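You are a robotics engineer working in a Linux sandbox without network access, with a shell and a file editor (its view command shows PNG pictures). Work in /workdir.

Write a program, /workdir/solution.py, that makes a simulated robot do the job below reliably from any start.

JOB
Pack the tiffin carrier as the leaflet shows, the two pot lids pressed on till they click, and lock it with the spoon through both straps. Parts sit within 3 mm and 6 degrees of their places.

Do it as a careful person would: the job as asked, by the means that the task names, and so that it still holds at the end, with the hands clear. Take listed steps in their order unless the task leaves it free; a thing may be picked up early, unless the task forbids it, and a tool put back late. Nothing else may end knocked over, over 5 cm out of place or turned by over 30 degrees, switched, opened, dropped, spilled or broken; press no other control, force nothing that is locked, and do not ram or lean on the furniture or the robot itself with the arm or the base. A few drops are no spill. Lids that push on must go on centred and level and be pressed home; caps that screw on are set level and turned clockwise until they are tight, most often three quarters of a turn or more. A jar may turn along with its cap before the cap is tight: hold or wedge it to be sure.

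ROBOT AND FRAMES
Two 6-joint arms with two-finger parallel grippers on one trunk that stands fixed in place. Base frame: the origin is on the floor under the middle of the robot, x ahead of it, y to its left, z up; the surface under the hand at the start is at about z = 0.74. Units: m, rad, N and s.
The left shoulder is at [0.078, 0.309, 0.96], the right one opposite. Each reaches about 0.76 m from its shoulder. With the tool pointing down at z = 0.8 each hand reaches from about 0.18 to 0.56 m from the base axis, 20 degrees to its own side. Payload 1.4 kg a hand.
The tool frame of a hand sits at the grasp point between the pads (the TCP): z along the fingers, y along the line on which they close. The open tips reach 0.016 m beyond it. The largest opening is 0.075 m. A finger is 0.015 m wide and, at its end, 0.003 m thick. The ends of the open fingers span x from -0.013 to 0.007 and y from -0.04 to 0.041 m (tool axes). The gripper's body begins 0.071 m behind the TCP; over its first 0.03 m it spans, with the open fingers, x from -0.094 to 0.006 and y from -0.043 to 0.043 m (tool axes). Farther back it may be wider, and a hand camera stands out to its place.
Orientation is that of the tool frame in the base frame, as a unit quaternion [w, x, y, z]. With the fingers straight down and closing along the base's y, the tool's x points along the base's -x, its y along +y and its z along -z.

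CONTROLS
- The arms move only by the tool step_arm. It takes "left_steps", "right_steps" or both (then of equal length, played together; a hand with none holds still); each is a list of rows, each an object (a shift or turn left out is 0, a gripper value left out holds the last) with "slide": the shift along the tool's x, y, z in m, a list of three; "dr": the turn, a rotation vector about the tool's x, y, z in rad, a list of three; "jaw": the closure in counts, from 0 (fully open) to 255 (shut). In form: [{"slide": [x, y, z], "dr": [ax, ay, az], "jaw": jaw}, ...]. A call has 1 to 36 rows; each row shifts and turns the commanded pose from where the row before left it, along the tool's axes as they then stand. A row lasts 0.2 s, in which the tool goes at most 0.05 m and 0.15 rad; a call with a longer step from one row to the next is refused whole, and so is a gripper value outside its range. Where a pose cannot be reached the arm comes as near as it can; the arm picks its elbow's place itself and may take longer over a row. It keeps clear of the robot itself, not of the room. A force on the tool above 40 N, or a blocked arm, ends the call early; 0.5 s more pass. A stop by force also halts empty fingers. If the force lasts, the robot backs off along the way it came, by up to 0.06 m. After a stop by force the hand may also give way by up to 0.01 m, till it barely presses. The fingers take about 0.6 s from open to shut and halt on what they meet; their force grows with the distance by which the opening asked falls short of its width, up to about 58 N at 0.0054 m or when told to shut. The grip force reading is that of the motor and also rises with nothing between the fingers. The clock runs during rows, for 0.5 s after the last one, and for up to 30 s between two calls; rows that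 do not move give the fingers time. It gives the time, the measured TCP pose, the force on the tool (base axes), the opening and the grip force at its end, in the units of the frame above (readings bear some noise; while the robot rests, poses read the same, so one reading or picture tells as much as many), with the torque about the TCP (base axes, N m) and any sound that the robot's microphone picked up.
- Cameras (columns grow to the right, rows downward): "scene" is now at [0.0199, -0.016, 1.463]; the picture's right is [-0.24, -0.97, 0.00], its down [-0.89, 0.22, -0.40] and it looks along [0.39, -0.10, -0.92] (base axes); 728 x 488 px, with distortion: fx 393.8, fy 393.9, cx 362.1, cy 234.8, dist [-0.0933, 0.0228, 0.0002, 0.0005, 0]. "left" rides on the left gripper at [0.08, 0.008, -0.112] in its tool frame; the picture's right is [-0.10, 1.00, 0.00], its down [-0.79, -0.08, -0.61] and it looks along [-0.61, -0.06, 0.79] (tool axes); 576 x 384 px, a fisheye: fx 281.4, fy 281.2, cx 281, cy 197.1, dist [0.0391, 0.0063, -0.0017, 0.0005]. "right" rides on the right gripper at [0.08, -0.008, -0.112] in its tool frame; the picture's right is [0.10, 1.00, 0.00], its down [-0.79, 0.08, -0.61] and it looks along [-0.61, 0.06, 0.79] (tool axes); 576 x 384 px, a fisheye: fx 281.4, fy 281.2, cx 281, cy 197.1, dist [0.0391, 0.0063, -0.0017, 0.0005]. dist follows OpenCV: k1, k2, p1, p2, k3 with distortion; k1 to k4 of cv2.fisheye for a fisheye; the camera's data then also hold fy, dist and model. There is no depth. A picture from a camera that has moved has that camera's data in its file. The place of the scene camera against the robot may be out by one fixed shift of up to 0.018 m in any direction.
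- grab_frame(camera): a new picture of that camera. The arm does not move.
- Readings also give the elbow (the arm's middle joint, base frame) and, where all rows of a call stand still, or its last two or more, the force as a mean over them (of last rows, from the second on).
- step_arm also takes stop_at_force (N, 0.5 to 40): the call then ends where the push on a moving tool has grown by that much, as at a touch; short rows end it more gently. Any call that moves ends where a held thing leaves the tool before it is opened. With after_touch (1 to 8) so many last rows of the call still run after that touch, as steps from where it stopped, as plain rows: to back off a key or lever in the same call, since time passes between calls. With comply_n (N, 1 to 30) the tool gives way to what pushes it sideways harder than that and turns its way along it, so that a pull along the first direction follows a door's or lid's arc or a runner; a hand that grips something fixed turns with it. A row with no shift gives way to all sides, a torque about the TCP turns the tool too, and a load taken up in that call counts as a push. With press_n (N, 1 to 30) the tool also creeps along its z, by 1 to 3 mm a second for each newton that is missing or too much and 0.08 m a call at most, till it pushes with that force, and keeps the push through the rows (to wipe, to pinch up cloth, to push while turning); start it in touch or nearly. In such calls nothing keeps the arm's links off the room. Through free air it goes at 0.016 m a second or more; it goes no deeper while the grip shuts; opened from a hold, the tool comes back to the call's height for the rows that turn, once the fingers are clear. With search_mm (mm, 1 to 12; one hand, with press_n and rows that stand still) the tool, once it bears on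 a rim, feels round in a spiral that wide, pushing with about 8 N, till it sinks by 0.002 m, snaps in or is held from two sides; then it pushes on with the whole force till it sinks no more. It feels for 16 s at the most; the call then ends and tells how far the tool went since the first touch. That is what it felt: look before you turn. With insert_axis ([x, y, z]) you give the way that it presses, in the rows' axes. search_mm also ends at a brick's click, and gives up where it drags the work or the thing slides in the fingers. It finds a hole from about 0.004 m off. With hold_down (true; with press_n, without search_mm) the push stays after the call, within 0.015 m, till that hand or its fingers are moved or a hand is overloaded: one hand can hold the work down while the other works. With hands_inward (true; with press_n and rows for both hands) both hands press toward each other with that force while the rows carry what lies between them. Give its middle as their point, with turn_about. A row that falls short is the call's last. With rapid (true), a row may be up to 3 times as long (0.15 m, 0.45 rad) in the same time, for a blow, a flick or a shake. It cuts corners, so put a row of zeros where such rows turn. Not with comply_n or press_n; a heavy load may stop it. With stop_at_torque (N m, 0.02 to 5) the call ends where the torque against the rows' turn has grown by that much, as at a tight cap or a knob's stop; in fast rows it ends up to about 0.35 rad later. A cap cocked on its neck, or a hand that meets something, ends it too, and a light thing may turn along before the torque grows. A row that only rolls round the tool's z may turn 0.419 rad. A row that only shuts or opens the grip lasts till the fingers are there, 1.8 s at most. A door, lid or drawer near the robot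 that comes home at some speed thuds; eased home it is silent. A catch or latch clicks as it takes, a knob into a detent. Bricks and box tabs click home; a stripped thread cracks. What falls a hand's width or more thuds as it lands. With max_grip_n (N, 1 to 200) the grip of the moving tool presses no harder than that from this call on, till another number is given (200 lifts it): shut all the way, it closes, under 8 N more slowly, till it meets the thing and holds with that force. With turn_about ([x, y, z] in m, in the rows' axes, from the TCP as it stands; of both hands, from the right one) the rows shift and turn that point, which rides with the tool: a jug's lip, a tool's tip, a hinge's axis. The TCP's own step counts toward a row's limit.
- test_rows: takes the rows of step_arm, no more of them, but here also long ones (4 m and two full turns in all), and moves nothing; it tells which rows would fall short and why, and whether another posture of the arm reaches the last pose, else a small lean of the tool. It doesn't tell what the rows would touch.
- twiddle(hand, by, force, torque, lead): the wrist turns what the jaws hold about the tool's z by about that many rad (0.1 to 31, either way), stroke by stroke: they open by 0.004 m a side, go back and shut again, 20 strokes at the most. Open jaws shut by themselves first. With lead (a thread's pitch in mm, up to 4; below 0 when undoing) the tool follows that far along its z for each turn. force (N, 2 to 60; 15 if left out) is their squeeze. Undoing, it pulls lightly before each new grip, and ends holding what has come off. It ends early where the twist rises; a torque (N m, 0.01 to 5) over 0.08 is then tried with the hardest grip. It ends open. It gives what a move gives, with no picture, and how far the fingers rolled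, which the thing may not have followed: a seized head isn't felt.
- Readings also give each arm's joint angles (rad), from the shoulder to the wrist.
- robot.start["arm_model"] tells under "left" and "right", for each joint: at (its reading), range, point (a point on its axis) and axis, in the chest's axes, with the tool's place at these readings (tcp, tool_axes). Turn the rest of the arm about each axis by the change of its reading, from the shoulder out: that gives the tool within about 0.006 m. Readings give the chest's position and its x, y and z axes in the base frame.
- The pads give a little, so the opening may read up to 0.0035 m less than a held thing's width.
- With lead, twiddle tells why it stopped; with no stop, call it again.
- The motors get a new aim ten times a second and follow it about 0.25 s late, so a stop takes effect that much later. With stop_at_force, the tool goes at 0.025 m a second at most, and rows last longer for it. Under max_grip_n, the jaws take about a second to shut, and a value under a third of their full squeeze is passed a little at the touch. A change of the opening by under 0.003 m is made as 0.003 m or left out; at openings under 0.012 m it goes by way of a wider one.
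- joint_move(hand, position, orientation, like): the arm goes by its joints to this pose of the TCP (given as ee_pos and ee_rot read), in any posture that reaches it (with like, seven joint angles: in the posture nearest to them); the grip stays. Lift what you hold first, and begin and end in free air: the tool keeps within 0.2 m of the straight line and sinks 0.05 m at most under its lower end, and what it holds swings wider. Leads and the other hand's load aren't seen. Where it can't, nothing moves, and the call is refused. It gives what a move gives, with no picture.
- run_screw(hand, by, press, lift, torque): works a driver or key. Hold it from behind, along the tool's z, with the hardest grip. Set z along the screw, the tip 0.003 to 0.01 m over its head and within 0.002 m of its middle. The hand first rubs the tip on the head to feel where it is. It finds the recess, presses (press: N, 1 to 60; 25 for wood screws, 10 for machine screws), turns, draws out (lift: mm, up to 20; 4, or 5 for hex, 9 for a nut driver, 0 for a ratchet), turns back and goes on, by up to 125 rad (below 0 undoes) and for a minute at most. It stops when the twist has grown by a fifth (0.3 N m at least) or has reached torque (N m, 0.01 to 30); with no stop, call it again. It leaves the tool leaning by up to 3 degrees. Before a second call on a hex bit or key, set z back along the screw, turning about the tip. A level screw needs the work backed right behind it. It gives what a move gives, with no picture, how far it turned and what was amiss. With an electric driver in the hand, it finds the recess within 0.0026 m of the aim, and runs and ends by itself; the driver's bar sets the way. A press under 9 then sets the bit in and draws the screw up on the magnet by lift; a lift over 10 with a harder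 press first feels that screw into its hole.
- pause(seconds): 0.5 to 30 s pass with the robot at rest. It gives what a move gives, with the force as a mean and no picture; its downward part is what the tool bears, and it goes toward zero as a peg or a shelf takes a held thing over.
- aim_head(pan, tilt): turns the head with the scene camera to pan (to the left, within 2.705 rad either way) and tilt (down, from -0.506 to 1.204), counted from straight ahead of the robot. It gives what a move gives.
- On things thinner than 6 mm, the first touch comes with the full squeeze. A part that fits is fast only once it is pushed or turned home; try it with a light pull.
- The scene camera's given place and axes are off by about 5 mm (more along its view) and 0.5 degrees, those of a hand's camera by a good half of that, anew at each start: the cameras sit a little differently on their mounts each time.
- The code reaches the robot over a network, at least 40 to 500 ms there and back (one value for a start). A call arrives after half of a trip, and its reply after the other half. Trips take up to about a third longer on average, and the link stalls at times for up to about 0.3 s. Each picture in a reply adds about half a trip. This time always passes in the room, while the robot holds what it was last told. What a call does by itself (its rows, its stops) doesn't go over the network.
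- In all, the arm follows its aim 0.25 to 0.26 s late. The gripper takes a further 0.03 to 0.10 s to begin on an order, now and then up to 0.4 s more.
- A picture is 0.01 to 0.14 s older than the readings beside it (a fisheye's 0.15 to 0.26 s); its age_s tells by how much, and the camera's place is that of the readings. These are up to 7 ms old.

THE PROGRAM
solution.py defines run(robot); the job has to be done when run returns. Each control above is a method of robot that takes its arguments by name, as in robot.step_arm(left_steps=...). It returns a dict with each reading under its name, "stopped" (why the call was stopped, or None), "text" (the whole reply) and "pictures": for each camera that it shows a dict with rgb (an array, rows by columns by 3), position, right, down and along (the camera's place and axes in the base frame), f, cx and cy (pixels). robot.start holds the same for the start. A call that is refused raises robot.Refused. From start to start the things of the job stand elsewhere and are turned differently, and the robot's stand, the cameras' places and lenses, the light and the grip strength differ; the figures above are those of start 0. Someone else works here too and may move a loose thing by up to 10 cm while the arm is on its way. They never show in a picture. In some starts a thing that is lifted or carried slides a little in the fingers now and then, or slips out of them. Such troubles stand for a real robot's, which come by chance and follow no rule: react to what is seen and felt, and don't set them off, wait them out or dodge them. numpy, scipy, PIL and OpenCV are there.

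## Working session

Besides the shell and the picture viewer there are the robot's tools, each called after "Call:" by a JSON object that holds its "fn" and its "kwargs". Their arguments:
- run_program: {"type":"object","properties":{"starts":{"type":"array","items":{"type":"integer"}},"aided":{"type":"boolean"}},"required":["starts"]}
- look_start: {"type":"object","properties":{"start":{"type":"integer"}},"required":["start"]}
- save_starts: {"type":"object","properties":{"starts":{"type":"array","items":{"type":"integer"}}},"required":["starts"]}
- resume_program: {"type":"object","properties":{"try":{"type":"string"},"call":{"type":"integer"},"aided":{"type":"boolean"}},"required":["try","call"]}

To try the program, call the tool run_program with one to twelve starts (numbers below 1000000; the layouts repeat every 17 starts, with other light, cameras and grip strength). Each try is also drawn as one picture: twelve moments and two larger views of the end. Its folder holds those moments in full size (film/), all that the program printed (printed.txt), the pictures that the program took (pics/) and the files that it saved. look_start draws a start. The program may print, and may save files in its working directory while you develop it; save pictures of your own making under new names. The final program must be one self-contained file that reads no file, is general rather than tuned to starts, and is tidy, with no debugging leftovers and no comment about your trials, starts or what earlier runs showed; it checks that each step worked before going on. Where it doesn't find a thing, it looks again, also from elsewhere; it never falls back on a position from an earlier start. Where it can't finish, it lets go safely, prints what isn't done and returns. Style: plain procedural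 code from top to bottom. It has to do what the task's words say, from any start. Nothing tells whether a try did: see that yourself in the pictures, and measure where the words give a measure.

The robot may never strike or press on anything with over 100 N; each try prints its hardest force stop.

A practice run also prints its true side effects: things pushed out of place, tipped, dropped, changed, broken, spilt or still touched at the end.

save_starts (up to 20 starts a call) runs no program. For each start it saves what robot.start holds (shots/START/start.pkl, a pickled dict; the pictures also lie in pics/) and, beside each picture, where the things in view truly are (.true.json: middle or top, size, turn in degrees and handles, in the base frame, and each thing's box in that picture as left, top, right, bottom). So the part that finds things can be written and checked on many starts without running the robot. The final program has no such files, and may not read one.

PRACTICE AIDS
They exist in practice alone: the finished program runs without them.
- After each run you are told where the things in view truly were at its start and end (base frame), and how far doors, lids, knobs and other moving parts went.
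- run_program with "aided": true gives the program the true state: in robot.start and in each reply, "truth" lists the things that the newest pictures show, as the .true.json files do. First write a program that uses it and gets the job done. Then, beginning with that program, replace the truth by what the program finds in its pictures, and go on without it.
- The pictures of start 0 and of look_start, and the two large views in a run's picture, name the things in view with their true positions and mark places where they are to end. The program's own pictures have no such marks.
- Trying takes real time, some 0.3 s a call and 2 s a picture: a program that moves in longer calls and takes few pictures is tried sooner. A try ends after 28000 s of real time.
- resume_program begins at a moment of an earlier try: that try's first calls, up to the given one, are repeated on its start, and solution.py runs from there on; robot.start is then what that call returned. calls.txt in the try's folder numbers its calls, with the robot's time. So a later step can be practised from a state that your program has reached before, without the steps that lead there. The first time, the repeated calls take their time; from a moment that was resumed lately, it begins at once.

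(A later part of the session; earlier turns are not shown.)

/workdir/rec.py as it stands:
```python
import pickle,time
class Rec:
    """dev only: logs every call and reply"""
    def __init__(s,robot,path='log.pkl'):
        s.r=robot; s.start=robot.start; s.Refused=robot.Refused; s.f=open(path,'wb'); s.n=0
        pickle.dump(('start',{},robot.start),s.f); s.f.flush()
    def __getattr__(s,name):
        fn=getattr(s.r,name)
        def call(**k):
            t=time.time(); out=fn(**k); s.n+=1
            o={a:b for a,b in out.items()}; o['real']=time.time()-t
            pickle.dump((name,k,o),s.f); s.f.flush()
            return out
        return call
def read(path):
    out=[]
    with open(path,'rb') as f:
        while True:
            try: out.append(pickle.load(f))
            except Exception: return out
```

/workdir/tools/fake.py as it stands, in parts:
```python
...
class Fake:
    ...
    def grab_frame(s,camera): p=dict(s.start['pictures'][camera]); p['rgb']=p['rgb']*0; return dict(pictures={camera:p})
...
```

```bash
cd /workdir; cat src/p5_move.py src/p6_find.py
```

```text
# ---------------------------------------------------------------- moving the arms
# A joint trails its aim by its friction and gives way to loads; the aims sent make up for both.

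STIFFNESS = np.array([80, 80, 80, 10, 10, 10])
FRICTION = np.array([4, 4, 4, 6, 6, 5]) * 1e-3
JITTER = np.array([2.2, 3, 3, 2.5, 2.2, 2.2]) * 1e-3
PARKED = np.array([-1.45, -0.38, 1.76, 1.25, 1.57, 0])
SUBSETS = np.array(list(itertools.product((0, 1), repeat=6)))


def read_arms(reply):
    """Takes the joints' readings, made finer by the reading of the tool's position."""
    for hand, arm in arms.items():
        q = np.delete(reply[hand + '_joint angles'], 2)
        frames = links(hand, q)
        tool = frames[6][:3, 3]
        J = adjoint(shift(*-tool))[:3] @ joint_twists(hand, frames).T
        q = q + J.T @ np.linalg.solve(J @ J.T + 0.01 * np.eye(3), reply[hand + '_ee_pos'] - tool)
        loosen_play(hand, q - arm.get('q', q))
        arm.update(q=q, width=reply[hand + '_gripper_width'])


def begin_arms(robot):
    for hand in SIDE:
        arms[hand] = dict(load=np.zeros(3), load_at=np.zeros(3), bias=np.zeros(6), gap=0.075, way=None)
    read_arms(robot.start)
    take_aims(robot)


def renew_aim(robot, hand):
    """Gives an arm a known aim where it stands; over many rows the aim drifts from their sum."""
    arm = arms[hand]
    aim = aims_for(hand, arm['q'], np.zeros(6), arm['load'])
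    T = links(hand, aim)[6]
    orientation = np.roll(Rotation.from_matrix(T[:3, :3]).as_quat(), 1)
    with contextlib.suppress(robot.Refused):
        read_arms(robot.joint_move(hand=hand, position=T[:3, 3].tolist(), orientation=orientation.tolist(),
                                   like=np.insert(aim, 2, 0).tolist()))
        arm['aim'] = aim


def take_aims(robot):
    """At the start and after a stop, the aims of both arms lie where they stand."""
    for hand, arm in arms.items():
        arm['aim'] = arm['q']
        renew_aim(robot, hand)


def aims_for(hand, q, way, load):
    """The aims at which joints that move the given way (1, -1 or 0) come to rest at q under a load."""
    arm, frames = arms[hand], links(hand, q)
    twists = joint_twists(hand, frames)
    borne = torques(twists, apply(frames[6], arm['load_at'][None])[..., 0, :], load)
    friction = FRICTION + 0.09 * np.abs(borne + own_weight(frames, twists)) / STIFFNESS
    return np.clip(q + arm['bias'] + way * friction - borne / STIFFNESS, LOWEST + 0.002, HIGHEST - 0.002)


def paced(path, speed):
    """A path as rows of 0.2 s that speed up and slow down smoothly."""
    along = np.r_[0, np.cumsum(np.maximum(travel(path[1:], path[:-1]), 0.2 * np.abs(np.diff(path, axis=0)).max(1)))]
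    count = int(along[-1] / (0.2 * speed) + 0.7) + 1
    pace = np.minimum(np.minimum(np.arange(1, count + 3), np.arange(count + 2, 0, -1)), 3) if count > 1 else np.ones(1)
    marks = along[-1] * np.cumsum(pace) / pace.sum()
    return np.column_stack([np.interp(marks, along, joint) for joint in path.T])


def rows_to(hand, aims):
    """The rows that lead from the present aim through the given ones."""
    rows, T = [], links(hand, arms[hand]['aim'])[6]
    for goal in links(hand, aims)[6]:
        step = to_six(inverse(T) @ goal)
        for left in range(int(max(np.linalg.norm(step[:3]) / 0.048, np.linalg.norm(step[3:]) / 0.145)) + 1, 0, -1):
            step = to_six(inverse(T) @ goal) / left
            rows.append(dict(slide=step[:3].tolist(), dr=step[3:].tolist()))
            T = T @ to_pose(step)
    arms[hand]['aim'] = aims[-1]
    return rows + [{}, {}]


def send(robot, hand, rows, **options):
    """Plays rows and notes any click; a stop by force ends the step."""
    for first in range(0, len(rows), 36):
        try:
            reply = robot.step_arm(**{hand + '_steps': rows[first:first + 36]}, **options)
        except robot.Refused as refusal:
            take_aims(robot)
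            raise Trouble(f'a move of the {hand} hand was refused: {refusal}') from refusal
        read_arms(reply)
        arms[hand]['clicked'] = arms[hand].get('clicked') or any(word in reply.get('heard', '') for word in ('snap', 'click'))
        if reply['stopped'] or 'out of reach' in reply['text']:
            take_aims(robot)
            raise Trouble(f'the {hand} hand was stopped: {reply["stopped"] or "out of reach"}')
    return reply


def learn_bias(hand, wanted, moved):
    """Joints that fell short of where they were sent, or went beyond it, will do much the same next time."""
    arm = arms[hand]
    short = wanted - arm['q']
    unhindered = np.abs(short).max() < 0.018
    arm['bias'] = np.clip(0.92 * arm['bias'] + 0.55 * unhindered * moved * np.clip(short, -0.008, 0.008), -0.012, 0.012)


def jaw_for(gap):
    return int(np.clip(round(255 - gap / 0.075 * 247), 0, 255)) if gap < 0.075 else 0


def drive(robot, hand, path, speed=0.2, load=None, gap=None):
    """Follows a path, while the load borne and the fingers' opening go over to new values."""
    arm, free = arms[hand], load is None
    goals = paced(np.vstack([arm['q'], path]), speed)
    load = arm['load'] if free else np.array(load, float)
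    if len(goals) < 4 and np.linalg.norm(load - arm['load']) > 1:
        goals = np.vstack([goals, goals[[-1, -1, -1]]])
    loads = arm['load'] + np.linspace(0, 1, len(goals) + 1)[1:, None] * (load - arm['load'])
    ways, last = [np.zeros(6)], arm['q']
    for q in goals:
        moving = np.abs(q - last) > 0.0012
        ways.append(np.where(moving, np.sign(q - last), ways[-1]))
        last = np.where(moving, q, last)
    rows = rows_to(hand, aims_for(hand, goals, np.array(ways[1:]), loads))
    if gap is not None and gap != arm['gap']:
        rows[0] = dict(rows[0], jaw=jaw_for(gap))
        arm['gap'] = gap
    arm.update(load=load, wanted=goals[-1])
    send(robot, hand, rows)
    learn_bias(hand, goals[-1], free * 0.6 * np.abs(ways[-1]))


def nudge(robot, hand, step, free=True):
    """A small step of some joints; the others get their aims set so that they stay where they are."""
    arm = arms[hand]
    wanted = arm['wanted'] = arm['q'] + step
    goals = np.linspace(arm['q'], wanted, int(travel(arm['q'], wanted) / 0.012) + 2)[1:]
    send(robot, hand, rows_to(hand, aims_for(hand, goals, np.sign(step), arm['load'])))
    learn_bias(hand, wanted, free * np.abs(np.sign(step)))


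def best_step(hand, nose, goal, tolerance):
    """The joint step that best brings a pose on the hand to a goal; every joint moved adds its jitter."""
    frames = true_links(hand, arms[hand]['q'])
    miss = to_six(inverse(goal) @ frames[6] @ nose) / tolerance
    J = adjoint(inverse(goal)) @ joint_twists(hand, frames).T / tolerance[:, None] * SUBSETS[:, None]
    steps = np.linalg.solve(np.swapaxes(J, 1, 2) @ J + 100 * np.eye(6), (-miss @ J)[..., None])
    costs = ((miss + (J @ steps)[..., 0]) ** 2).sum(1) + 0.5 * ((J * JITTER) ** 2).sum((1, 2))
    return steps[np.argmin(costs), :, 0] * (np.abs(miss).max() > 1)


def settle(robot, hand, nose, goal, tolerance, tries=4):
    """Nudges until the readings put a pose on the hand at its goal; tells whether it was there already."""
    for count in range(tries):
        step = best_step(hand, nose, goal, tolerance)
        if not step.any():
            return count == 0
        nudge(robot, hand, step)
    return False


def fingers(robot, hand, gap, **options):
    arms[hand]['gap'] = gap
    send(robot, hand, [dict(jaw=jaw_for(gap)), {}, {}], **options)


def cargo_of(hand):
    return next(((name, relative(name, hand)) for name in things if things[name]['carrier'] == hand), None)


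def go(robot, hand, goal, gap=None):
    """Takes a free way to a posture."""
    arm, cargo = arms[hand], cargo_of(hand)
    path = route(hand, arm['q'], goal, max(arm['width'], gap or 0), cargo)
    drive(robot, hand, path, 0.12 if cargo else 0.2, gap=gap)


def slide(robot, hand, poses, speed=0.06, load=None):
    """Goes straight through the given poses of the tool."""
    drive(robot, hand, straight(hand, [pose_of(hand), *poses])[1:], speed, load)


def rise(robot, hand, height, speed=0.06):
    """Goes straight up, as far as the joints allow."""
    path = straight(hand, [pose_of(hand), shift(z=height) @ pose_of(hand)], 0.004)
    drive(robot, hand, path[np.minimum.accumulate(joint_room(path) > min(0.03, joint_room(path[0]) - 0.004))], speed)


def park(robot, hand):
    if travel(arms[hand]['q'], PARKED) > 0.03:
        go(robot, hand, PARKED, 0.075)


def picture_of(robot, camera):
    return prepare(robot.grab_frame(camera=camera)['pictures'][camera], camera)


def look(robot, *cameras):
    """Studies a new picture from each camera; tells for each part in view how well it was found."""
    for name, thing in things.items():
        if thing['carrier'] in SIDE:
            doubt(name, SHAPES[name].get('creep', spread(0.5, 0.5, 0.5, 0.5)), relative(thing['carrier'], name) @ PINCH)
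    fits = [entry for camera in cameras for entry in study(picture_of(robot, camera)).items()]
    return {name: dict(fit, share=np.mean([other['share'] for part, other in fits if part == name]))
            for name, fit in sorted(fits, key=lambda entry: entry[1]['good'])}


# ---------------------------------------------------------------- finding the parts

PLAN_X, PLAN_Y = np.arange(0.14, 0.8, 0.002), np.arange(-0.78, 0.62, 0.002)
KINDS = [TIERS, INNER_LIDS] + [(name,) for name in SHAPES if name not in TIERS + INNER_LIDS]


def plan_view(xs, ys, z):
    return np.stack(np.meshgrid(xs, ys, [z], indexing='ij'), -1)[:, :, 0]


def pixels(picture, points):
    """Where points of the room lie in a picture, and which of them it shows."""
    X = apply(inverse(camera_located(picture)[0]), points)
    uv = project(picture, X).reshape(-1, points.shape[-2], 2)
    return uv, (sample(picture['clear'], uv) > 0) & (X[..., 2] > 0)


def add_hues(picture):
    """Notes for each pixel the logarithms of red and green over blue, less the table's, and if it shows the table."""
    logs = np.log(picture['image'] + 2)
    logs[..., :2] -= logs[..., 2:]
    uv, shown = pixels(picture, block_points(range(200, 600, 10), range(-500, 500, 10), (1000 * TABLE,)))
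    tones = sample(logs, uv)[shown]
    logs -= np.median(tones[tones[:, 0] <= np.median(tones[:, 0])], 0)
    picture['hues'] = logs[..., :2].copy()
    picture['table'] = (np.abs(logs - (0.02, 0.01, -0.2)) < (0.15, 0.09, 0.65)).all(-1).astype(np.uint8)


def merit(picture, name, fit):
    """How well a fit bears out that the part stands there on the table: outline, colour and surroundings."""
    if not fit['found']:
        return 0
    shape, T = SHAPES[name], camera_located(picture)[0] @ fit['pose']
    uv, shown = pixels(picture, apply(T, shape['patch']))
    shown &= sample(picture['image'], uv).max(-1) < 245
    hue = np.array(shape.get('hue', STEEL_HUE))
    off = np.median(sample(picture['hues'], uv)[shown], 0) - hue if shown.mean() > 0.5 else 0.2 * hue
    uv, shown = pixels(picture, apply(T, ring_points(shape['radius'] + 14, (-shape.get('raised', 0),))))
    bare = sample(picture['table'], uv)[shown].sum() / (shown.sum() + 1)
    tinge = min(0.3, (off @ unit(hue[::-1] * (1, -1)) / 0.3) ** 2) if shape.get('pure') else 0
    return fit['found'] / (len(fit['edges']) + 4) - 1.5 * (off @ off) / (hue @ hue) - tinge - 1.5 * max(0, 0.45 - bare)


def rough_places(picture, name, count):
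    """Where on the table the level outline of a part best fits a picture that is laid flat."""
    shape = SHAPES[name]
    edges = shape['edges'][(shape['edges'][:, 16] > 0) & (shape['edges'][:, 8] == 1)]
    edges = edges[edges[:, 2] == np.median(edges[:, 2])]
    ground = shape.get('raised', 0) * MM + TABLE
    uv, shown = pixels(picture, plan_view(PLAN_X, PLAN_Y, ground + edges[0, 2]))
    flat = cv2.GaussianBlur(sample(picture['image'], uv) @ edges[0, 12:15].astype(np.float32), (0, 0), 0.8)
    slope = np.stack(np.gradient(flat), -1)
    slope *= shown[..., None]
    slope /= np.linalg.norm(slope, axis=-1, keepdims=True) + 4
    half = int(shape['radius']) // 2 + 2
    slope = cv2.copyMakeBorder(slope, half, half, half, half, cv2.BORDER_CONSTANT)
    yaws = np.arange(0, shape['period'], 3 * DEG) if shape['girth'] < shape['radius'] / 2 else [0]
    best, best_yaw = np.full(flat.shape, -np.inf), np.zeros(flat.shape)
    for yaw in yaws:
        turned, stencil = moved(edges, turn('z', yaw)), np.zeros((2 * half + 1, 2 * half + 1, 2), np.float32)
        np.add.at(stencil, tuple((turned[:, :2] / 0.002 + half).round().astype(int).T), -turned[:, 9:11])
        score = cv2.matchTemplate(slope, stencil, cv2.TM_CCORR) / len(edges)
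        best, best_yaw = np.maximum(best, score), np.where(score > best, yaw, best_yaw)
    places = []
    while len(places) < count and best.max() > 0.15:
        i, j = np.unravel_index(np.argmax(best), best.shape)
        places.append(shift(PLAN_X[i], PLAN_Y[j], ground) @ turn('z', best_yaw[i, j]))
        best[max(0, i - 10):i + 11, max(0, j - 10):j + 11] = 0
    return places


def sighting(picture, name, place, in_view):
    """The fit of a part from a rough place, with the best of all its headings."""
    shape, sigma = SHAPES[name], standing(name, 3, 2)
    sigma[2] += 0.3 * np.sqrt(np.diag(belief['P'])[AT['scene']][2]) * (picture['camera'] == 'scene')
    fit = refit(picture, name, place, sigma, in_view)
    if 'period' in shape and fit['found']:
        headings = fit['place'] @ turn('z', np.arange(0, 2 * np.pi, DEG))
        fit = best_refit(picture, name, likeliest(picture, name, headings, shape['edges'], 3), sigma, in_view)
    return fit


def overlap(name, T, other, place):
    """Whether two parts would stand on each other."""
    spines = [apply(pose, block_points(np.linspace(-1, 1, 9) * (SHAPES[part]['radius'] - SHAPES[part]['girth']), [0], [0]))
              for part, pose in ((name, T), (other, place))]
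    return cdist(spines[0][:, :2], spines[1][:, :2]).min() < 0.75 * (SHAPES[name]['girth'] + SHAPES[other]['girth']) * MM


def search(picture, verdict, names):
    """Looks all over the table for the named parts, and enters each where it fits better than it did."""
    in_view = blockers(picture['camera'])
    in_view = ({name: back for name, back in in_view[0].items() if name not in names}, in_view[1])
    taken = {name: pose_of(name) for name in in_view[0] if things[name]['carrier'] == 'table'}
    offers = [(merit(picture, name, verdict[name]) + 0.12, name, pose_of(name), None) for name in names if name in verdict]
    offers += [(0, name, pose_of(name), None) for name in names if name in things and name not in verdict]
    for kind in KINDS:
        sought = [name for name in kind if name in names]
        for place in rough_places(picture, kind[0], len(kind) + 4) if sought else ():
            if not any(overlap(kind[0], place, *other) for other in taken.items()):
                fit = sighting(picture, kind[0], place, in_view)
                if fit['found'] and len(fit['edges']) > 0.7 * facing(SHAPES[kind[0]]['edges'], fit['pose']).sum():
                    offers += [(merit(picture, name, fit), name, fit['place'], fit) for name in sought]
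    note_offers(offers)
    for worth, name, place, fit in sorted(offers, key=lambda offer: -offer[0]):
        if name in taken or (fit and worth < SHAPES[name].get('sure', 0.55)) or any(overlap(name, place, *other) for other in taken.items()):
            continue
        taken[name] = place
        if fit:
            enter(picture, name, place)
    for name in set(names) - set(taken):
        things.pop(name, None)


def enter(picture, name, place):
    """Takes a part into the filter at the place where a picture shows it."""
    T = upright(inverse(pose_of('table')) @ place)
    T[2, 3] = SHAPES[name].get('raised', 0) * MM
    set_thing(name, 'table', T, standing(name, 15, 4 if 'period' in SHAPES[name] else 0.01))
    fit = match(picture, SHAPES[name]['edges'], located(name), blockers(picture['camera']))
    if convincing(fit):
        absorb(fit)


# ---------------------------------------------------------------- whatever else stands on the table

MAP_X, MAP_Y, MAP_Z = np.arange(0.21, 0.95, 0.01), np.arange(-0.9, 0.8, 0.01), TABLE + np.arange(0, 0.3, 0.01)


def carve(picture, solid):
    """Clears the cells of the room through which a picture shows the table or a known part."""
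    eye, sight = camera_located(picture)[0], 0.7 if picture['camera'] in SIDE else 1.5
    free = cv2.morphologyEx(picture['table'], cv2.MORPH_CLOSE, np.ones((2, 2))) * np.float32(sight)
    for name in things:
        top = apply(pose_of(name), np.vstack([SHAPES[name]['points'], SHAPES[name]['edges'][:, :3]]))
        X = apply(inverse(eye), np.vstack([top, top * (1, 1, 0) + TABLE * UP]))
        if X[:, 2].min() > 0.03:
            hull, far = cv2.convexHull(project(picture, X).round().astype(np.int32)), np.linalg.norm(X, axis=1).max()
            patch = cv2.fillConvexPoly(np.zeros_like(free), hull, min(sight, far + 0.03))
            free = np.maximum(free, cv2.dilate(patch, np.ones((9, 9))))
    free = cv2.erode(free * picture['clear'], cv2.getStructuringElement(cv2.MORPH_ELLIPSE, (9, 9)))
    for level, z in zip(solid, MAP_Z):
        cells = plan_view(MAP_X, MAP_Y, z)
        uv, shown = pixels(picture, cells)
        level &= ~(shown & (np.linalg.norm(cells - eye[:3, 3], axis=-1) < sample(free, uv)))


def map_room(solid):
    """Keeps the surface of what is left standing on the table, and the wall at the table's right end."""
    room['wall'] = MAP_Y[np.argmax((~solid[0]).sum(0) > 8)]
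    solid[:3] = np.maximum.accumulate(solid[2::-1])[::-1]
    solid = np.minimum.accumulate(solid)
    k, i, j = np.nonzero(solid & ~binary_erosion(solid, border_value=1) & (MAP_Y > room['wall'] + 0.03))
    kept = (k < 5) | ((k + i + j) % 2 == 0)
    rest = apply(pose_of('spoon'), block_points(np.linspace(-58, 48, 12), (-11, 11), (0,)))
    room['clutter'] = balls(np.vstack([np.c_[MAP_X[i], MAP_Y[j], MAP_Z[k]][kept], rest]), 0.004)


# ---------------------------------------------------------------- looking around

VIEWS = [(hand, x, y * SIDE[hand], yaw * SIDE[hand]) for hand in ('right', 'left')
         for x, y, yaw in ((0.28, 0.44, -0.25), (0.3, 0.33, 0.35), (0.42, 0.22, 0), (0.3, 0.1, -0.7))]


def inspect(robot, camera, thorough=False):
    """Takes a picture and searches it for the parts that are missing or no longer where they were."""
    picture = picture_of(robot, camera)
    if camera in SIDE:
        study_fingers(picture)
    verdict = study(picture)
    add_hues(picture)
    doubted = [name for name in verdict if things[name]['carrier'] == 'table' and (thorough or not verdict[name]['good'])]
    search(picture, verdict, missing() + [name for name in doubted if name != 'frame' or not packed('rice tier')])
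    return dict(picture, verdict=verdict)


def packed(name):
    return name in things and things[name].get('packed', False)


def carrier_seen(verdict):
    return any(fit['good'] for name, fit in verdict.items() if name == 'frame' or packed(name))


def missing():
    return [name for name in SHAPES if name not in things]


def view_from(robot, view, thorough=False):
    hand, x, y, yaw = view
    park(robot, OTHER[hand])
    go(robot, hand, readings_for(hand, shift(x, y, 1.05) @ pointing(yaw, 0.08)), 0.075)
    return inspect(robot, hand, thorough)


def find_missing(robot):
    """Looks from the head and then from one viewpoint after another, till every part has been seen."""
    for aside in (0, 0.05):
        for hand in SIDE:
            if missing():
                park(robot, hand)
        if missing():
            inspect(robot, 'scene')
        for hand, x, y, yaw in VIEWS:
            if missing():
                view_from(robot, (hand, x + aside, y, yaw - 6 * aside * SIDE[hand]))
    if missing():
        raise Trouble('not found: ' + ', '.join(missing()))


def check_heading(picture):
    """Turns the loaded carrier in the filter, if the lugs of its top tier show better at another heading."""
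    name = [tier for tier in TIERS if packed(tier)][-1]
    T, in_view = pose_of(name), blockers(picture['camera'])
    other = sighting(picture, name, T, in_view)
    if other['found'] > refit(picture, name, T, spread(1, 1, 0.3, 1), in_view)['found'] + 11:
        angle = wrap(heading(other['place']) - heading(T), np.pi)
        print('   TURNED', round(angle / DEG))
        things['frame']['pose'] = things['frame']['pose'] @ turn('z', angle)
        doubt('frame', spread(1, 0, 0, 2))
        study(picture)


def find_carrier(robot):
    """Looks for the loaded carrier farther and farther around where it stood, from the head and from a hand."""
    for reach in (0, 10, 40):
        for hand in SIDE:
            park(robot, hand)
        for camera in ('scene', 'right'):
            if camera in SIDE:
                x, y = pose_of('frame')[:2, 3]
                go(robot, camera, readings_for(camera, shift(x - 0.06, y, 1.09) @ pointing(0.4, 0.3)), 0.075)
            doubt('frame', spread(reach, 0, 0, reach / 5))
            if carrier_seen(look(robot, camera)):
                return
    raise Trouble('the carrier is not to be seen')


def survey(robot):
    """Finds the parts and maps all else, with the hands above anything that may stand on the table."""
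    room.update(ground=0.98, wall=-0.63, clutter=np.zeros((0, 4)), tried={})
    for hand in SIDE:
        slide(robot, hand, [shift(z=max(0.01, 1.06 - pose_of(hand)[2, 3])) @ pose_of(hand)], 0.15)
    for hand in SIDE:
        park(robot, hand)
    robot.aim_head(pan=-0.05, tilt=1.1)
    room['head'] = inspect(robot, 'scene')['position']
    solid = np.ones((len(MAP_Z), len(MAP_X), len(MAP_Y)), bool)
    for view in VIEWS:
        carve(view_from(robot, view, thorough=True), solid)
    park(robot, 'left')
    find_missing(robot)
    carve(inspect(robot, 'scene'), solid)
    map_room(solid)
    room['ground'] = TABLE + 0.04


def note_offers(offers):
    pass
```

```bash
cd /workdir; ls runs | tail -15; grep -n "=====\|left \|press\|BLOCKED" runs/029_start116/trace.txt | sed -n 1,200p | cut -c1-170 | grep -A22 "red pot right" | head -60; cat devrun.py; cat tools/s39.py
```

```text
028_start97
028_start98
028_start99
029_start102
029_start103
029_start104
029_start105
029_start106
029_start107
029_start108
029_start109
029_start114
029_start116
029_start117
029_start118
708:===== red pot right 1.2 lean 0 [ 0.  0. 31.] empty tier [ 402.5 -136.1]
748:===== green pot left 1.5 lean 32 [-4.8  0.  29.6] table [360.  40.]
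751:   p[590] left 
753:   p[592] left 
755:   p[594] left 
759:   p[598] left 
761:   p[600] left 
763:   p[602] left gret:0.50/1
766:   p[605] left gret!:0.02/2
769:   p[608] left frae:0.81/4 gret!:0.33/0
773:   p[610] left hane!:0.54/1 frae:0.86/0 spon!:0.06/0 gret!:0.39/0
777:   p[613] left frae:0.64/1
780:   p[615] left frae:0.92/7
784:===== green pot right 0.9 lean 0 [ 0.  0. 31.] empty tier [ 366.6 -100.7]
827:===== red lid right 8.1 lean 8 [ 1.3  0.  18.9] red pot [ 402.2 -136.2]
858:  BLOCKED[675] red lid @red p 0,19: [1.6 0.7 4.3 -0.1 -0.5 0.0] +-[0.4 0.2 0.7 0.6 0.7]
877:  BLOCKED[689] red lid @red p 1,19: [-0.7 0.3 4.0 -0.4 0.4 -0.0] +-[0.3 0.2 0.7 0.6 0.7]
888:  press 8[696] red lid @red p 0,19: [-0.1 -1.4 -1.9 -0.1 -1.0 0.0] +-[0.8 0.5 0.9 0.7 0.8]
890:  press 14[697] red lid @red p 0,19: [-0.6 -0.1 -1.9 0.1 -0.8 -0.0] +-[1.1 0.8 1.0 0.7 0.8]
892:  press 19[698] red lid @red p 0,19: [-0.6 0.7 -2.3 0.3 -0.7 -0.0] +-[1.3 1.0 1.2 0.7 0.8]
903:===== green lid right 1.2 lean 0 [ 0.  0. 19.] green pot [367.1 -98.9]
933:  BLOCKED[728] green lid @green 0,19: [-0.5 0.9 3.9 0.4 -1.1 -0.0] +-[0.5 0.2 0.7 0.5 0.6]
948:  BLOCKED[738] green lid @green 1,19: [-0.3 0.1 4.5 -0.2 -0.8 0.0] +-[0.5 0.2 0.7 0.5 0.7]
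"""dev only: logging, overlays, truth initialisation, checkpoints"""
import sys,os,time,pickle,glob,json,traceback
sys.path.insert(0,'/workdir'); sys.path.insert(0,'/workdir/tools')
os.environ['OMP_NUM_THREADS']='1'; os.environ['OPENBLAS_NUM_THREADS']='1'
import numpy as np, cv2
cv2.setNumThreads(1)
import core as C
from core import *
from dev import draw,label,layout,truth_list,NAMES
from rec import Rec
np.set_printoptions(precision=1,suppress=True,linewidth=200)
U=np.r_[[1e3]*3,[1/DEG]*3]
N={'pic':0}; T0=time.time()
def fm(v,d=1): return '['+' '.join(f'{x:.{d}f}' for x in v)+']'
def hook(robot,overlay=True,first=0):
    R=Rec(robot); R.n=first; st=C.study; sd=C.send
    os.makedirs('ov',exist_ok=True); SF=open('states.pkl','wb')
    def study(p,*a,**k):
        before=pickle.dumps((dict(belief,P=belief['P'].astype(np.float32)),arms,things))
        v=st(p,*a,**k); N['pic']+=1
        pickle.dump((R.n,p['camera'],before,{n:(f['pose'],f['good'],f['share'],things[n]['carrier']) for n,f in v.items()}),SF); SF.flush()
        print(f"   p[{R.n}] {p['camera']}",' '.join(f"{a[:3]}{a[-1]}{'' if f['good'] else '!'}:{f['share']:.2f}/{f['surprise']:.0f}" for a,f in v.items() if not f['good'] or f['surprise']>8 or things[a]['carrier']!='table' or a=='frame'),flush=True)
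        if overlay: cv2.imwrite(f"ov/{R.n:04d}{p['camera'][0]}.jpg",label(draw(p,v,1.5),f"{p['camera']} call {R.n}"),[cv2.IMWRITE_JPEG_QUALITY,85])
        return v
    def send(robot,hand,rows,**k):
        r=sd(robot,hand,rows,**k); a=arms[hand]
        txt=r['text']; snd=[l for l in txt.split('\n') if 'sound' in l.lower() or 'hear' in l.lower() or 'short' in l.lower() or 'click' in l.lower()]
        print(f"   m[{R.n}] t={r['t']:.0f} w{time.time()-T0:.0f} c{time.process_time():.0f} {hand[0]} rows {len(rows)} miss {fm((a['q']-a.get('wanted',a['q']))*1e3,0)} bias {fm(a['bias']*1e3,0)} w {a['width']*1e3:.1f} F {fm(r[hand+'_force'])}",*snd,flush=True)
        return r
    def note(tag,name,at):
        print(f"  {tag}[{R.n}] {name} @{at['reference'][:5]} {at['pose'][0,3]*1e3:.0f},{at['pose'][2,3]*1e3:.0f}: {fm(miss_at(name,at)*U)} +-{fm(uncertainty(name,at['reference'])[:5]*U[:5])}",flush=True)
    def checkpoint(robot,name): save(R,name.replace(' ','_'))
    en=C.enter
    def enter(p,name,place):
        if name in things: print(f"  REENTER[{R.n}] {name} {p['camera']} moved {fm((place[:2,3]-pose_of(name)[:2,3])*1e3,0)} turned {wrap(heading(place)-heading(pose_of(name)),SHAPES[name].get('period',1e-9))/DEG:.0f}",flush=True)
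        en(p,name,place)
    C.enter=enter; C.study=study; C.send=send; C.note=note; C.checkpoint=checkpoint
    return R
def which_layout(robot):
    p=np.array(robot.start['right_ee_pos']+robot.start['left_ee_pos'])
    return int(np.argmin([np.abs(p-np.array(o['right_ee_pos']+o['left_ee_pos'])).sum() for o in (pickle.load(open(f'/workdir/shots/{s}/start.pkl','rb')) for s in range(17))]))
def save(R,name):
    pickle.dump((belief,arms,things,dict(room)),open(f'ck_{R.n}.pkl','wb')); print(f' == checkpoint {name} at call {R.n}')
def load(path):
    for d,s in zip((belief,arms,things,room),pickle.load(open(path,'rb'))): d.clear(); d.update(s)
    room.setdefault('tried',{}); room.setdefault('head',np.array([0.02,-0.016,1.463]))
    for n,t in things.items():
        if t['carrier'] in SHAPES: t.setdefault('packed',True)
    for h,a in arms.items():
        w=a.get('way'); c=cargo_of(h)
        a['way']=WAYS[c[0]] if c and w is not None and (not isinstance(w,list) or w[-1]['reference']!='table') else (w if isinstance(w,list) else None)
def six(T): return to_six(T)*U
def truth_init(lay):
    items=layout(lay)
    for n,T in truth_list(items).items(): set_thing(n,'table',T,spread(1,0.2,0.1,1 if 'period' in SHAPES[n] else 0.01))
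    F=pose_of('frame')
    if np.sin(heading(F)+0.5)>0: set_turned('frame',turn('z',np.pi))
    cl=[]
    for t in items:
        if NAMES.get(t['name'],t['name']) in SHAPES or t['name'] in ('inner lid','tiffin leaflet','spoon rest') or 'centre' not in t or t['centre'][1]>0.8: continue
        s=np.array(t['size'])/2
        P=np.column_stack(grid(*[np.linspace(-a,a,int(2*a/0.02)+2) for a in s])); cl.append(apply(shift(*t['centre'])@turn('z',t['yaw']*DEG),P))
    far=max(0.63,max(pose_of(n)[0,3]+0.07 for n in things if -0.42<pose_of(n)[1,3]<0.0))
    cl.append(block_points((far*1e3,),np.arange(-430,0,20),np.arange(740,1010,20)))
    room['clutter']=balls(np.vstack(cl),0.005)
def first_survey(robot,start):
    for h,s in SIDE.items():
        p=prepare(start['pictures'][h],h); study_fingers(p); C.study(p)
    for h,s in SIDE.items():
        for y,yaw in ((0.12,-0.7),(0.33,0.3)):
            go(robot,h,readings_for(h,shift(0.3,y*s,1.03)@pointing(yaw*s,0.25))); p=picture_of(robot,h); study_fingers(p); C.study(p)
        park(robot,h)
from dev import *
import re
for d in sorted(glob.glob('/workdir/runs/02[89]_*')):
    T=open(d+'/trace.txt').read(); S=read(d+'/states.pkl'); calls=[s[0] for s in S]
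    for col in ('red','green'):
        B=re.findall(r'BLOCKED\[(\d+)\] '+col+r' lid @'+col+r'[^:]*,19: \[([^\]]*)\]',T); Lf=re.findall(r'left\[(\d+)\] '+col+r' lid @'+col+r'[^:]*,19: \[([^\]]*)\]',T)
        H=re.findall(r'aligned\[(\d+)\] '+col+r' lid @'+col+r'[^:]*,30: \[([^\]]*)\]',T)
        if not Lf: continue
        i=np.searchsorted(calls,int(H[0][0])); restore(S[i][2]); P=relative(col+' pot','empty tier'); E=relative('empty tier','frame'); p0=P[:3,3]*1e3; tl=tilt(P)/DEG
        i=np.searchsorted(calls,int(Lf[-1][0])); restore(S[i+1][2]); Ld=relative(col+' lid','empty tier')
        print(d[-8:],col[0],'pot z %.1f tilt %.1f tier z %.1f'%(p0[2],tl,E[2,3]*1e3),'lid on tier z %.1f'%(Ld[2,3]*1e3),'seated',Lf[-1][1].split()[2],'lid-pot xy',(Ld[:2,3]*1e3-p0[:2]).round(1),'blocked',[float(b[1].split()[2]) for b in B][:5])
```

```bash
cd /workdir; cp solution.py tools/sol_dev.py; for s in 116 108 103; do echo $s; grep -n "checkpoint errand\|=====" runs/029_start$s/trace.txt | grep -B1 "red lid right\|top lid" | cut -c1-100; done
cat > solution.py <<'E'
import sys
sys.path.insert(0,'/workdir')
import devrun
def run(robot):
    r=robot.grab_frame(camera='scene')
    for t in r.get('truth',[]):
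        if any(k in t['name'] for k in ('pot','tier','frame','lid')): print({k:v for k,v in t.items() if k not in('box','boxes')})
E
```

```text
116
825: == checkpoint errand at call 650
827:===== red lid right 8.1 lean 8 [ 1.3  0.  18.9] red pot [ 402.2 -136.2]
--
1155: == checkpoint errand at call 888
1157:===== top lid right 0.1 lean 16 [-2.5  0.  27.2] empty tier [ 388.1 -115.9]
108
755: == checkpoint errand at call 605
757:===== red lid right 5.7 lean 46 [-6.5  0.  16.3] table [320. 100.]
782: == checkpoint errand at call 630
784:===== red lid right 6.8 lean 46 [-6.5  0.  16.3] table [320. 100.]
809: == checkpoint errand at call 656
811:===== red lid right 7.8 lean 46 [-6.5  0.  16.3] table [320. 100.]
836: == checkpoint errand at call 682
838:===== red lid right 8.7 lean 50 [-6.9  0.  15.8] table [320. 100.]
865: == checkpoint errand at call 705
867:===== red lid right 1.4 lean 8 [ 1.3  0.  18.9] red pot [376.1 -58.9]
--
955: == checkpoint errand at call 772
957:===== top lid right 0.6 lean 16 [-2.5  0.  27.2] empty tier [357.5 -42.7]
103
765: == checkpoint errand at call 595
767:===== red lid right 1.0 lean 0 [ 0.  0. 19.] red pot [ 434.2 -206.5]
--
860: == checkpoint errand at call 667
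862:===== top lid right 0.1 lean 16 [-2.5  0.  27.2] empty tier [ 421.1 -185.2]
```

Call:
{"fn": "resume_program", "kwargs": {"try": "029_start116", "call": 650, "aided": true}}

```text
start 116: the program ran to its end; ended at 1119 s after 1 calls; force stops 0; side effects: none; picture: runs/030_start116/film.png
truly, at the start (base frame, m): tiffin frame middle [0.397, -0.02, 0.854], turned -92.0 degrees; rice tier middle [0.507, 0.173, 0.765], turned -62.0 degrees; inner lid middle [0.405, -0.163, 0.747], turned -90.0 degrees; curry tier middle [0.467, 0.351, 0.765], turned -92.0 degrees; inner lid middle [0.381, -0.301, 0.747], turned -103.0 degrees; chapati tier middle [0.323, 0.171, 0.765], turned -110.0 degrees; inner lid middle [0.546, 0.015, 0.747], turned -172.0 degrees; empty tier middle [0.263, 0.346, 0.765], turned 1.0 degrees; green chutney pot middle [0.626, 0.332, 0.753], turned -123.0 degrees; red pickle pot middle [0.651, 0.516, 0.753], turned 61.0 degrees; top lid middle [0.412, -0.441, 0.75], turned 1.0 degrees; carrying handle middle [0.295, 0.0, 0.764], turned -90.0 degrees; locking spoon middle [0.556, -0.321, 0.756], turned -83.0 degrees; green pot lid middle [0.237, 0.014, 0.745], turned -95.0 degrees; red pot lid middle [0.19, -0.063, 0.745], turned 2.0 degrees; sealing ring middle [0.345, 0.58, 0.745], turned -90.0 degrees
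truly, at the end (base frame, m): tiffin frame middle [0.386, -0.122, 0.854], turned -136.0 degrees; rice tier middle [0.387, -0.122, 0.77], turned -135.0 degrees; inner lid middle [0.388, -0.121, 0.78], turned 73.0 degrees; curry tier middle [0.387, -0.121, 0.815], turned -136.0 degrees; inner lid middle [0.386, -0.122, 0.825], turned -170.0 degrees; chapati tier middle [0.386, -0.121, 0.86], turned -136.0 degrees; inner lid middle [0.387, -0.119, 0.87], turned 164.0 degrees; empty tier middle [0.385, -0.12, 0.905], turned -136.0 degrees; green chutney pot middle [0.367, -0.101, 0.901], turned -179.0 degrees; red pickle pot middle [0.403, -0.139, 0.901], turned 42.0 degrees; top lid middle [0.412, -0.441, 0.75], turned 1.0 degrees; carrying handle middle [0.295, 0.0, 0.764], turned -90.0 degrees; locking spoon middle [0.556, -0.321, 0.756], turned -83.0 degrees; green pot lid middle [0.237, 0.014, 0.745], turned -95.0 degrees; red pot lid middle [0.19, -0.063, 0.745], turned 2.0 degrees; spoon rest middle [0.556, -0.316, 0.748], turned -83.0 degrees
{'name': 'tiffin frame', 'centre': [0.386, -0.122, 0.854], 'size': [0.124, 0.124, 0.228], 'yaw': -136.0, 'tilt': 0, 'foot_top_z': [0.74, 0.968]}
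{'name': 'rice tier', 'centre': [0.387, -0.122, 0.77], 'size': [0.132, 0.113, 0.051], 'yaw': -135.0, 'tilt': 0, 'foot_top_z': [0.744, 0.795]}
{'name': 'inner lid', 'centre': [0.388, -0.121, 0.78], 'size': [0.103, 0.103, 0.015], 'yaw': 73.0, 'tilt': 0, 'foot_top_z': [0.772, 0.787]}
{'name': 'curry tier', 'centre': [0.387, -0.121, 0.815], 'size': [0.132, 0.113, 0.051], 'yaw': -136.0, 'tilt': 0, 'foot_top_z': [0.789, 0.84]}
{'name': 'inner lid', 'centre': [0.386, -0.122, 0.825], 'size': [0.103, 0.103, 0.015], 'yaw': -170.0, 'tilt': 0, 'foot_top_z': [0.817, 0.832]}
{'name': 'chapati tier', 'centre': [0.386, -0.121, 0.86], 'size': [0.132, 0.113, 0.051], 'yaw': -136.0, 'tilt': 0, 'foot_top_z': [0.834, 0.885]}
{'name': 'inner lid', 'centre': [0.387, -0.119, 0.87], 'size': [0.103, 0.103, 0.015], 'yaw': 164.0, 'tilt': 0, 'foot_top_z': [0.862, 0.877]}
{'name': 'empty tier', 'centre': [0.385, -0.12, 0.905], 'size': [0.132, 0.113, 0.051], 'yaw': -136.0, 'tilt': 0, 'foot_top_z': [0.879, 0.93]}
{'name': 'green chutney pot', 'centre': [0.367, -0.101, 0.901], 'size': [0.04, 0.04, 0.026], 'yaw': -179.0, 'tilt': 0, 'foot_top_z': [0.888, 0.914]}
{'name': 'red pickle pot', 'centre': [0.403, -0.139, 0.901], 'size': [0.04, 0.04, 0.026], 'yaw': 42.0, 'tilt': 0, 'foot_top_z': [0.888, 0.914]}
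{'name': 'top lid', 'centre': [0.412, -0.441, 0.75], 'size': [0.113, 0.113, 0.021], 'yaw': 1.0, 'tilt': 0, 'foot_top_z': [0.74, 0.761]}
{'name': 'green pot lid', 'centre': [0.237, 0.014, 0.745], 'size': [0.046, 0.046, 0.011], 'yaw': -95.0, 'tilt': 0, 'foot_top_z': [0.74, 0.751]}
{'name': 'red pot lid', 'centre': [0.19, -0.063, 0.745], 'size': [0.046, 0.046, 0.011], 'yaw': 2.0, 'tilt': 0, 'foot_top_z': [0.74, 0.751]}
```

Call:
{"fn": "resume_program", "kwargs": {"try": "029_start116", "call": 888, "aided": true}}

```text
start 116: the program ran to its end; ended at 1439 s after 1 calls; force stops 0; side effects: none; picture: runs/031_start116/film.png
truly, at the start (base frame, m): tiffin frame middle [0.397, -0.02, 0.854], turned -92.0 degrees; rice tier middle [0.507, 0.173, 0.765], turned -62.0 degrees; inner lid middle [0.405, -0.163, 0.747], turned -90.0 degrees; curry tier middle [0.467, 0.351, 0.765], turned -92.0 degrees; inner lid middle [0.381, -0.301, 0.747], turned -103.0 degrees; chapati tier middle [0.323, 0.171, 0.765], turned -110.0 degrees; inner lid middle [0.546, 0.015, 0.747], turned -172.0 degrees; empty tier middle [0.263, 0.346, 0.765], turned 1.0 degrees; green chutney pot middle [0.626, 0.332, 0.753], turned -123.0 degrees; red pickle pot middle [0.651, 0.516, 0.753], turned 61.0 degrees; top lid middle [0.412, -0.441, 0.75], turned 1.0 degrees; carrying handle middle [0.295, 0.0, 0.764], turned -90.0 degrees; locking spoon middle [0.556, -0.321, 0.756], turned -83.0 degrees; green pot lid middle [0.237, 0.014, 0.745], turned -95.0 degrees; red pot lid middle [0.19, -0.063, 0.745], turned 2.0 degrees; sealing ring middle [0.345, 0.58, 0.745], turned -90.0 degrees
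truly, at the end (base frame, m): tiffin frame middle [0.389, -0.12, 0.854], turned -133.0 degrees; rice tier middle [0.39, -0.121, 0.77], turned -132.0 degrees; curry tier middle [0.39, -0.12, 0.815], turned -133.0 degrees; chapati tier middle [0.389, -0.119, 0.86], turned -133.0 degrees; empty tier middle [0.389, -0.118, 0.905], turned -133.0 degrees; red pickle pot middle [0.408, -0.135, 0.901], turned 45.0 degrees; top lid middle [0.412, -0.441, 0.75], turned 1.0 degrees; carrying handle middle [0.295, 0.0, 0.764], turned -90.0 degrees; locking spoon middle [0.556, -0.321, 0.756], turned -83.0 degrees; green pot lid middle [0.37, -0.1, 0.912], turned 133.0 degrees; red pot lid middle [0.408, -0.135, 0.912], turned 131.0 degrees; spoon rest middle [0.556, -0.316, 0.748], turned -83.0 degrees; tiffin leaflet middle [0.722, 0.001, 0.873], turned -90.0 degrees; sealing ring middle [0.345, 0.58, 0.745], turned -90.0 degrees
{'name': 'tiffin frame', 'centre': [0.389, -0.12, 0.854], 'size': [0.124, 0.124, 0.228], 'yaw': -133.0, 'tilt': 0, 'foot_top_z': [0.74, 0.968]}
{'name': 'rice tier', 'centre': [0.39, -0.121, 0.77], 'size': [0.132, 0.113, 0.051], 'yaw': -132.0, 'tilt': 0, 'foot_top_z': [0.744, 0.795]}
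{'name': 'curry tier', 'centre': [0.39, -0.12, 0.815], 'size': [0.132, 0.113, 0.051], 'yaw': -133.0, 'tilt': 0, 'foot_top_z': [0.789, 0.84]}
{'name': 'chapati tier', 'centre': [0.389, -0.119, 0.86], 'size': [0.132, 0.113, 0.051], 'yaw': -133.0, 'tilt': 0, 'foot_top_z': [0.834, 0.885]}
{'name': 'empty tier', 'centre': [0.389, -0.118, 0.905], 'size': [0.132, 0.113, 0.051], 'yaw': -133.0, 'tilt': 0, 'foot_top_z': [0.879, 0.93]}
{'name': 'red pickle pot', 'centre': [0.408, -0.135, 0.901], 'size': [0.04, 0.04, 0.026], 'yaw': 45.0, 'tilt': 0, 'foot_top_z': [0.888, 0.914]}
{'name': 'top lid', 'centre': [0.412, -0.441, 0.75], 'size': [0.113, 0.113, 0.021], 'yaw': 1.0, 'tilt': 0, 'foot_top_z': [0.74, 0.761]}
{'name': 'green pot lid', 'centre': [0.37, -0.1, 0.912], 'size': [0.046, 0.046, 0.011], 'yaw': 133.0, 'tilt': 0, 'foot_top_z': [0.907, 0.918]}
{'name': 'red pot lid', 'centre': [0.408, -0.135, 0.912], 'size': [0.046, 0.046, 0.011], 'yaw': 131.0, 'tilt': 0, 'foot_top_z': [0.907, 0.918]}
```

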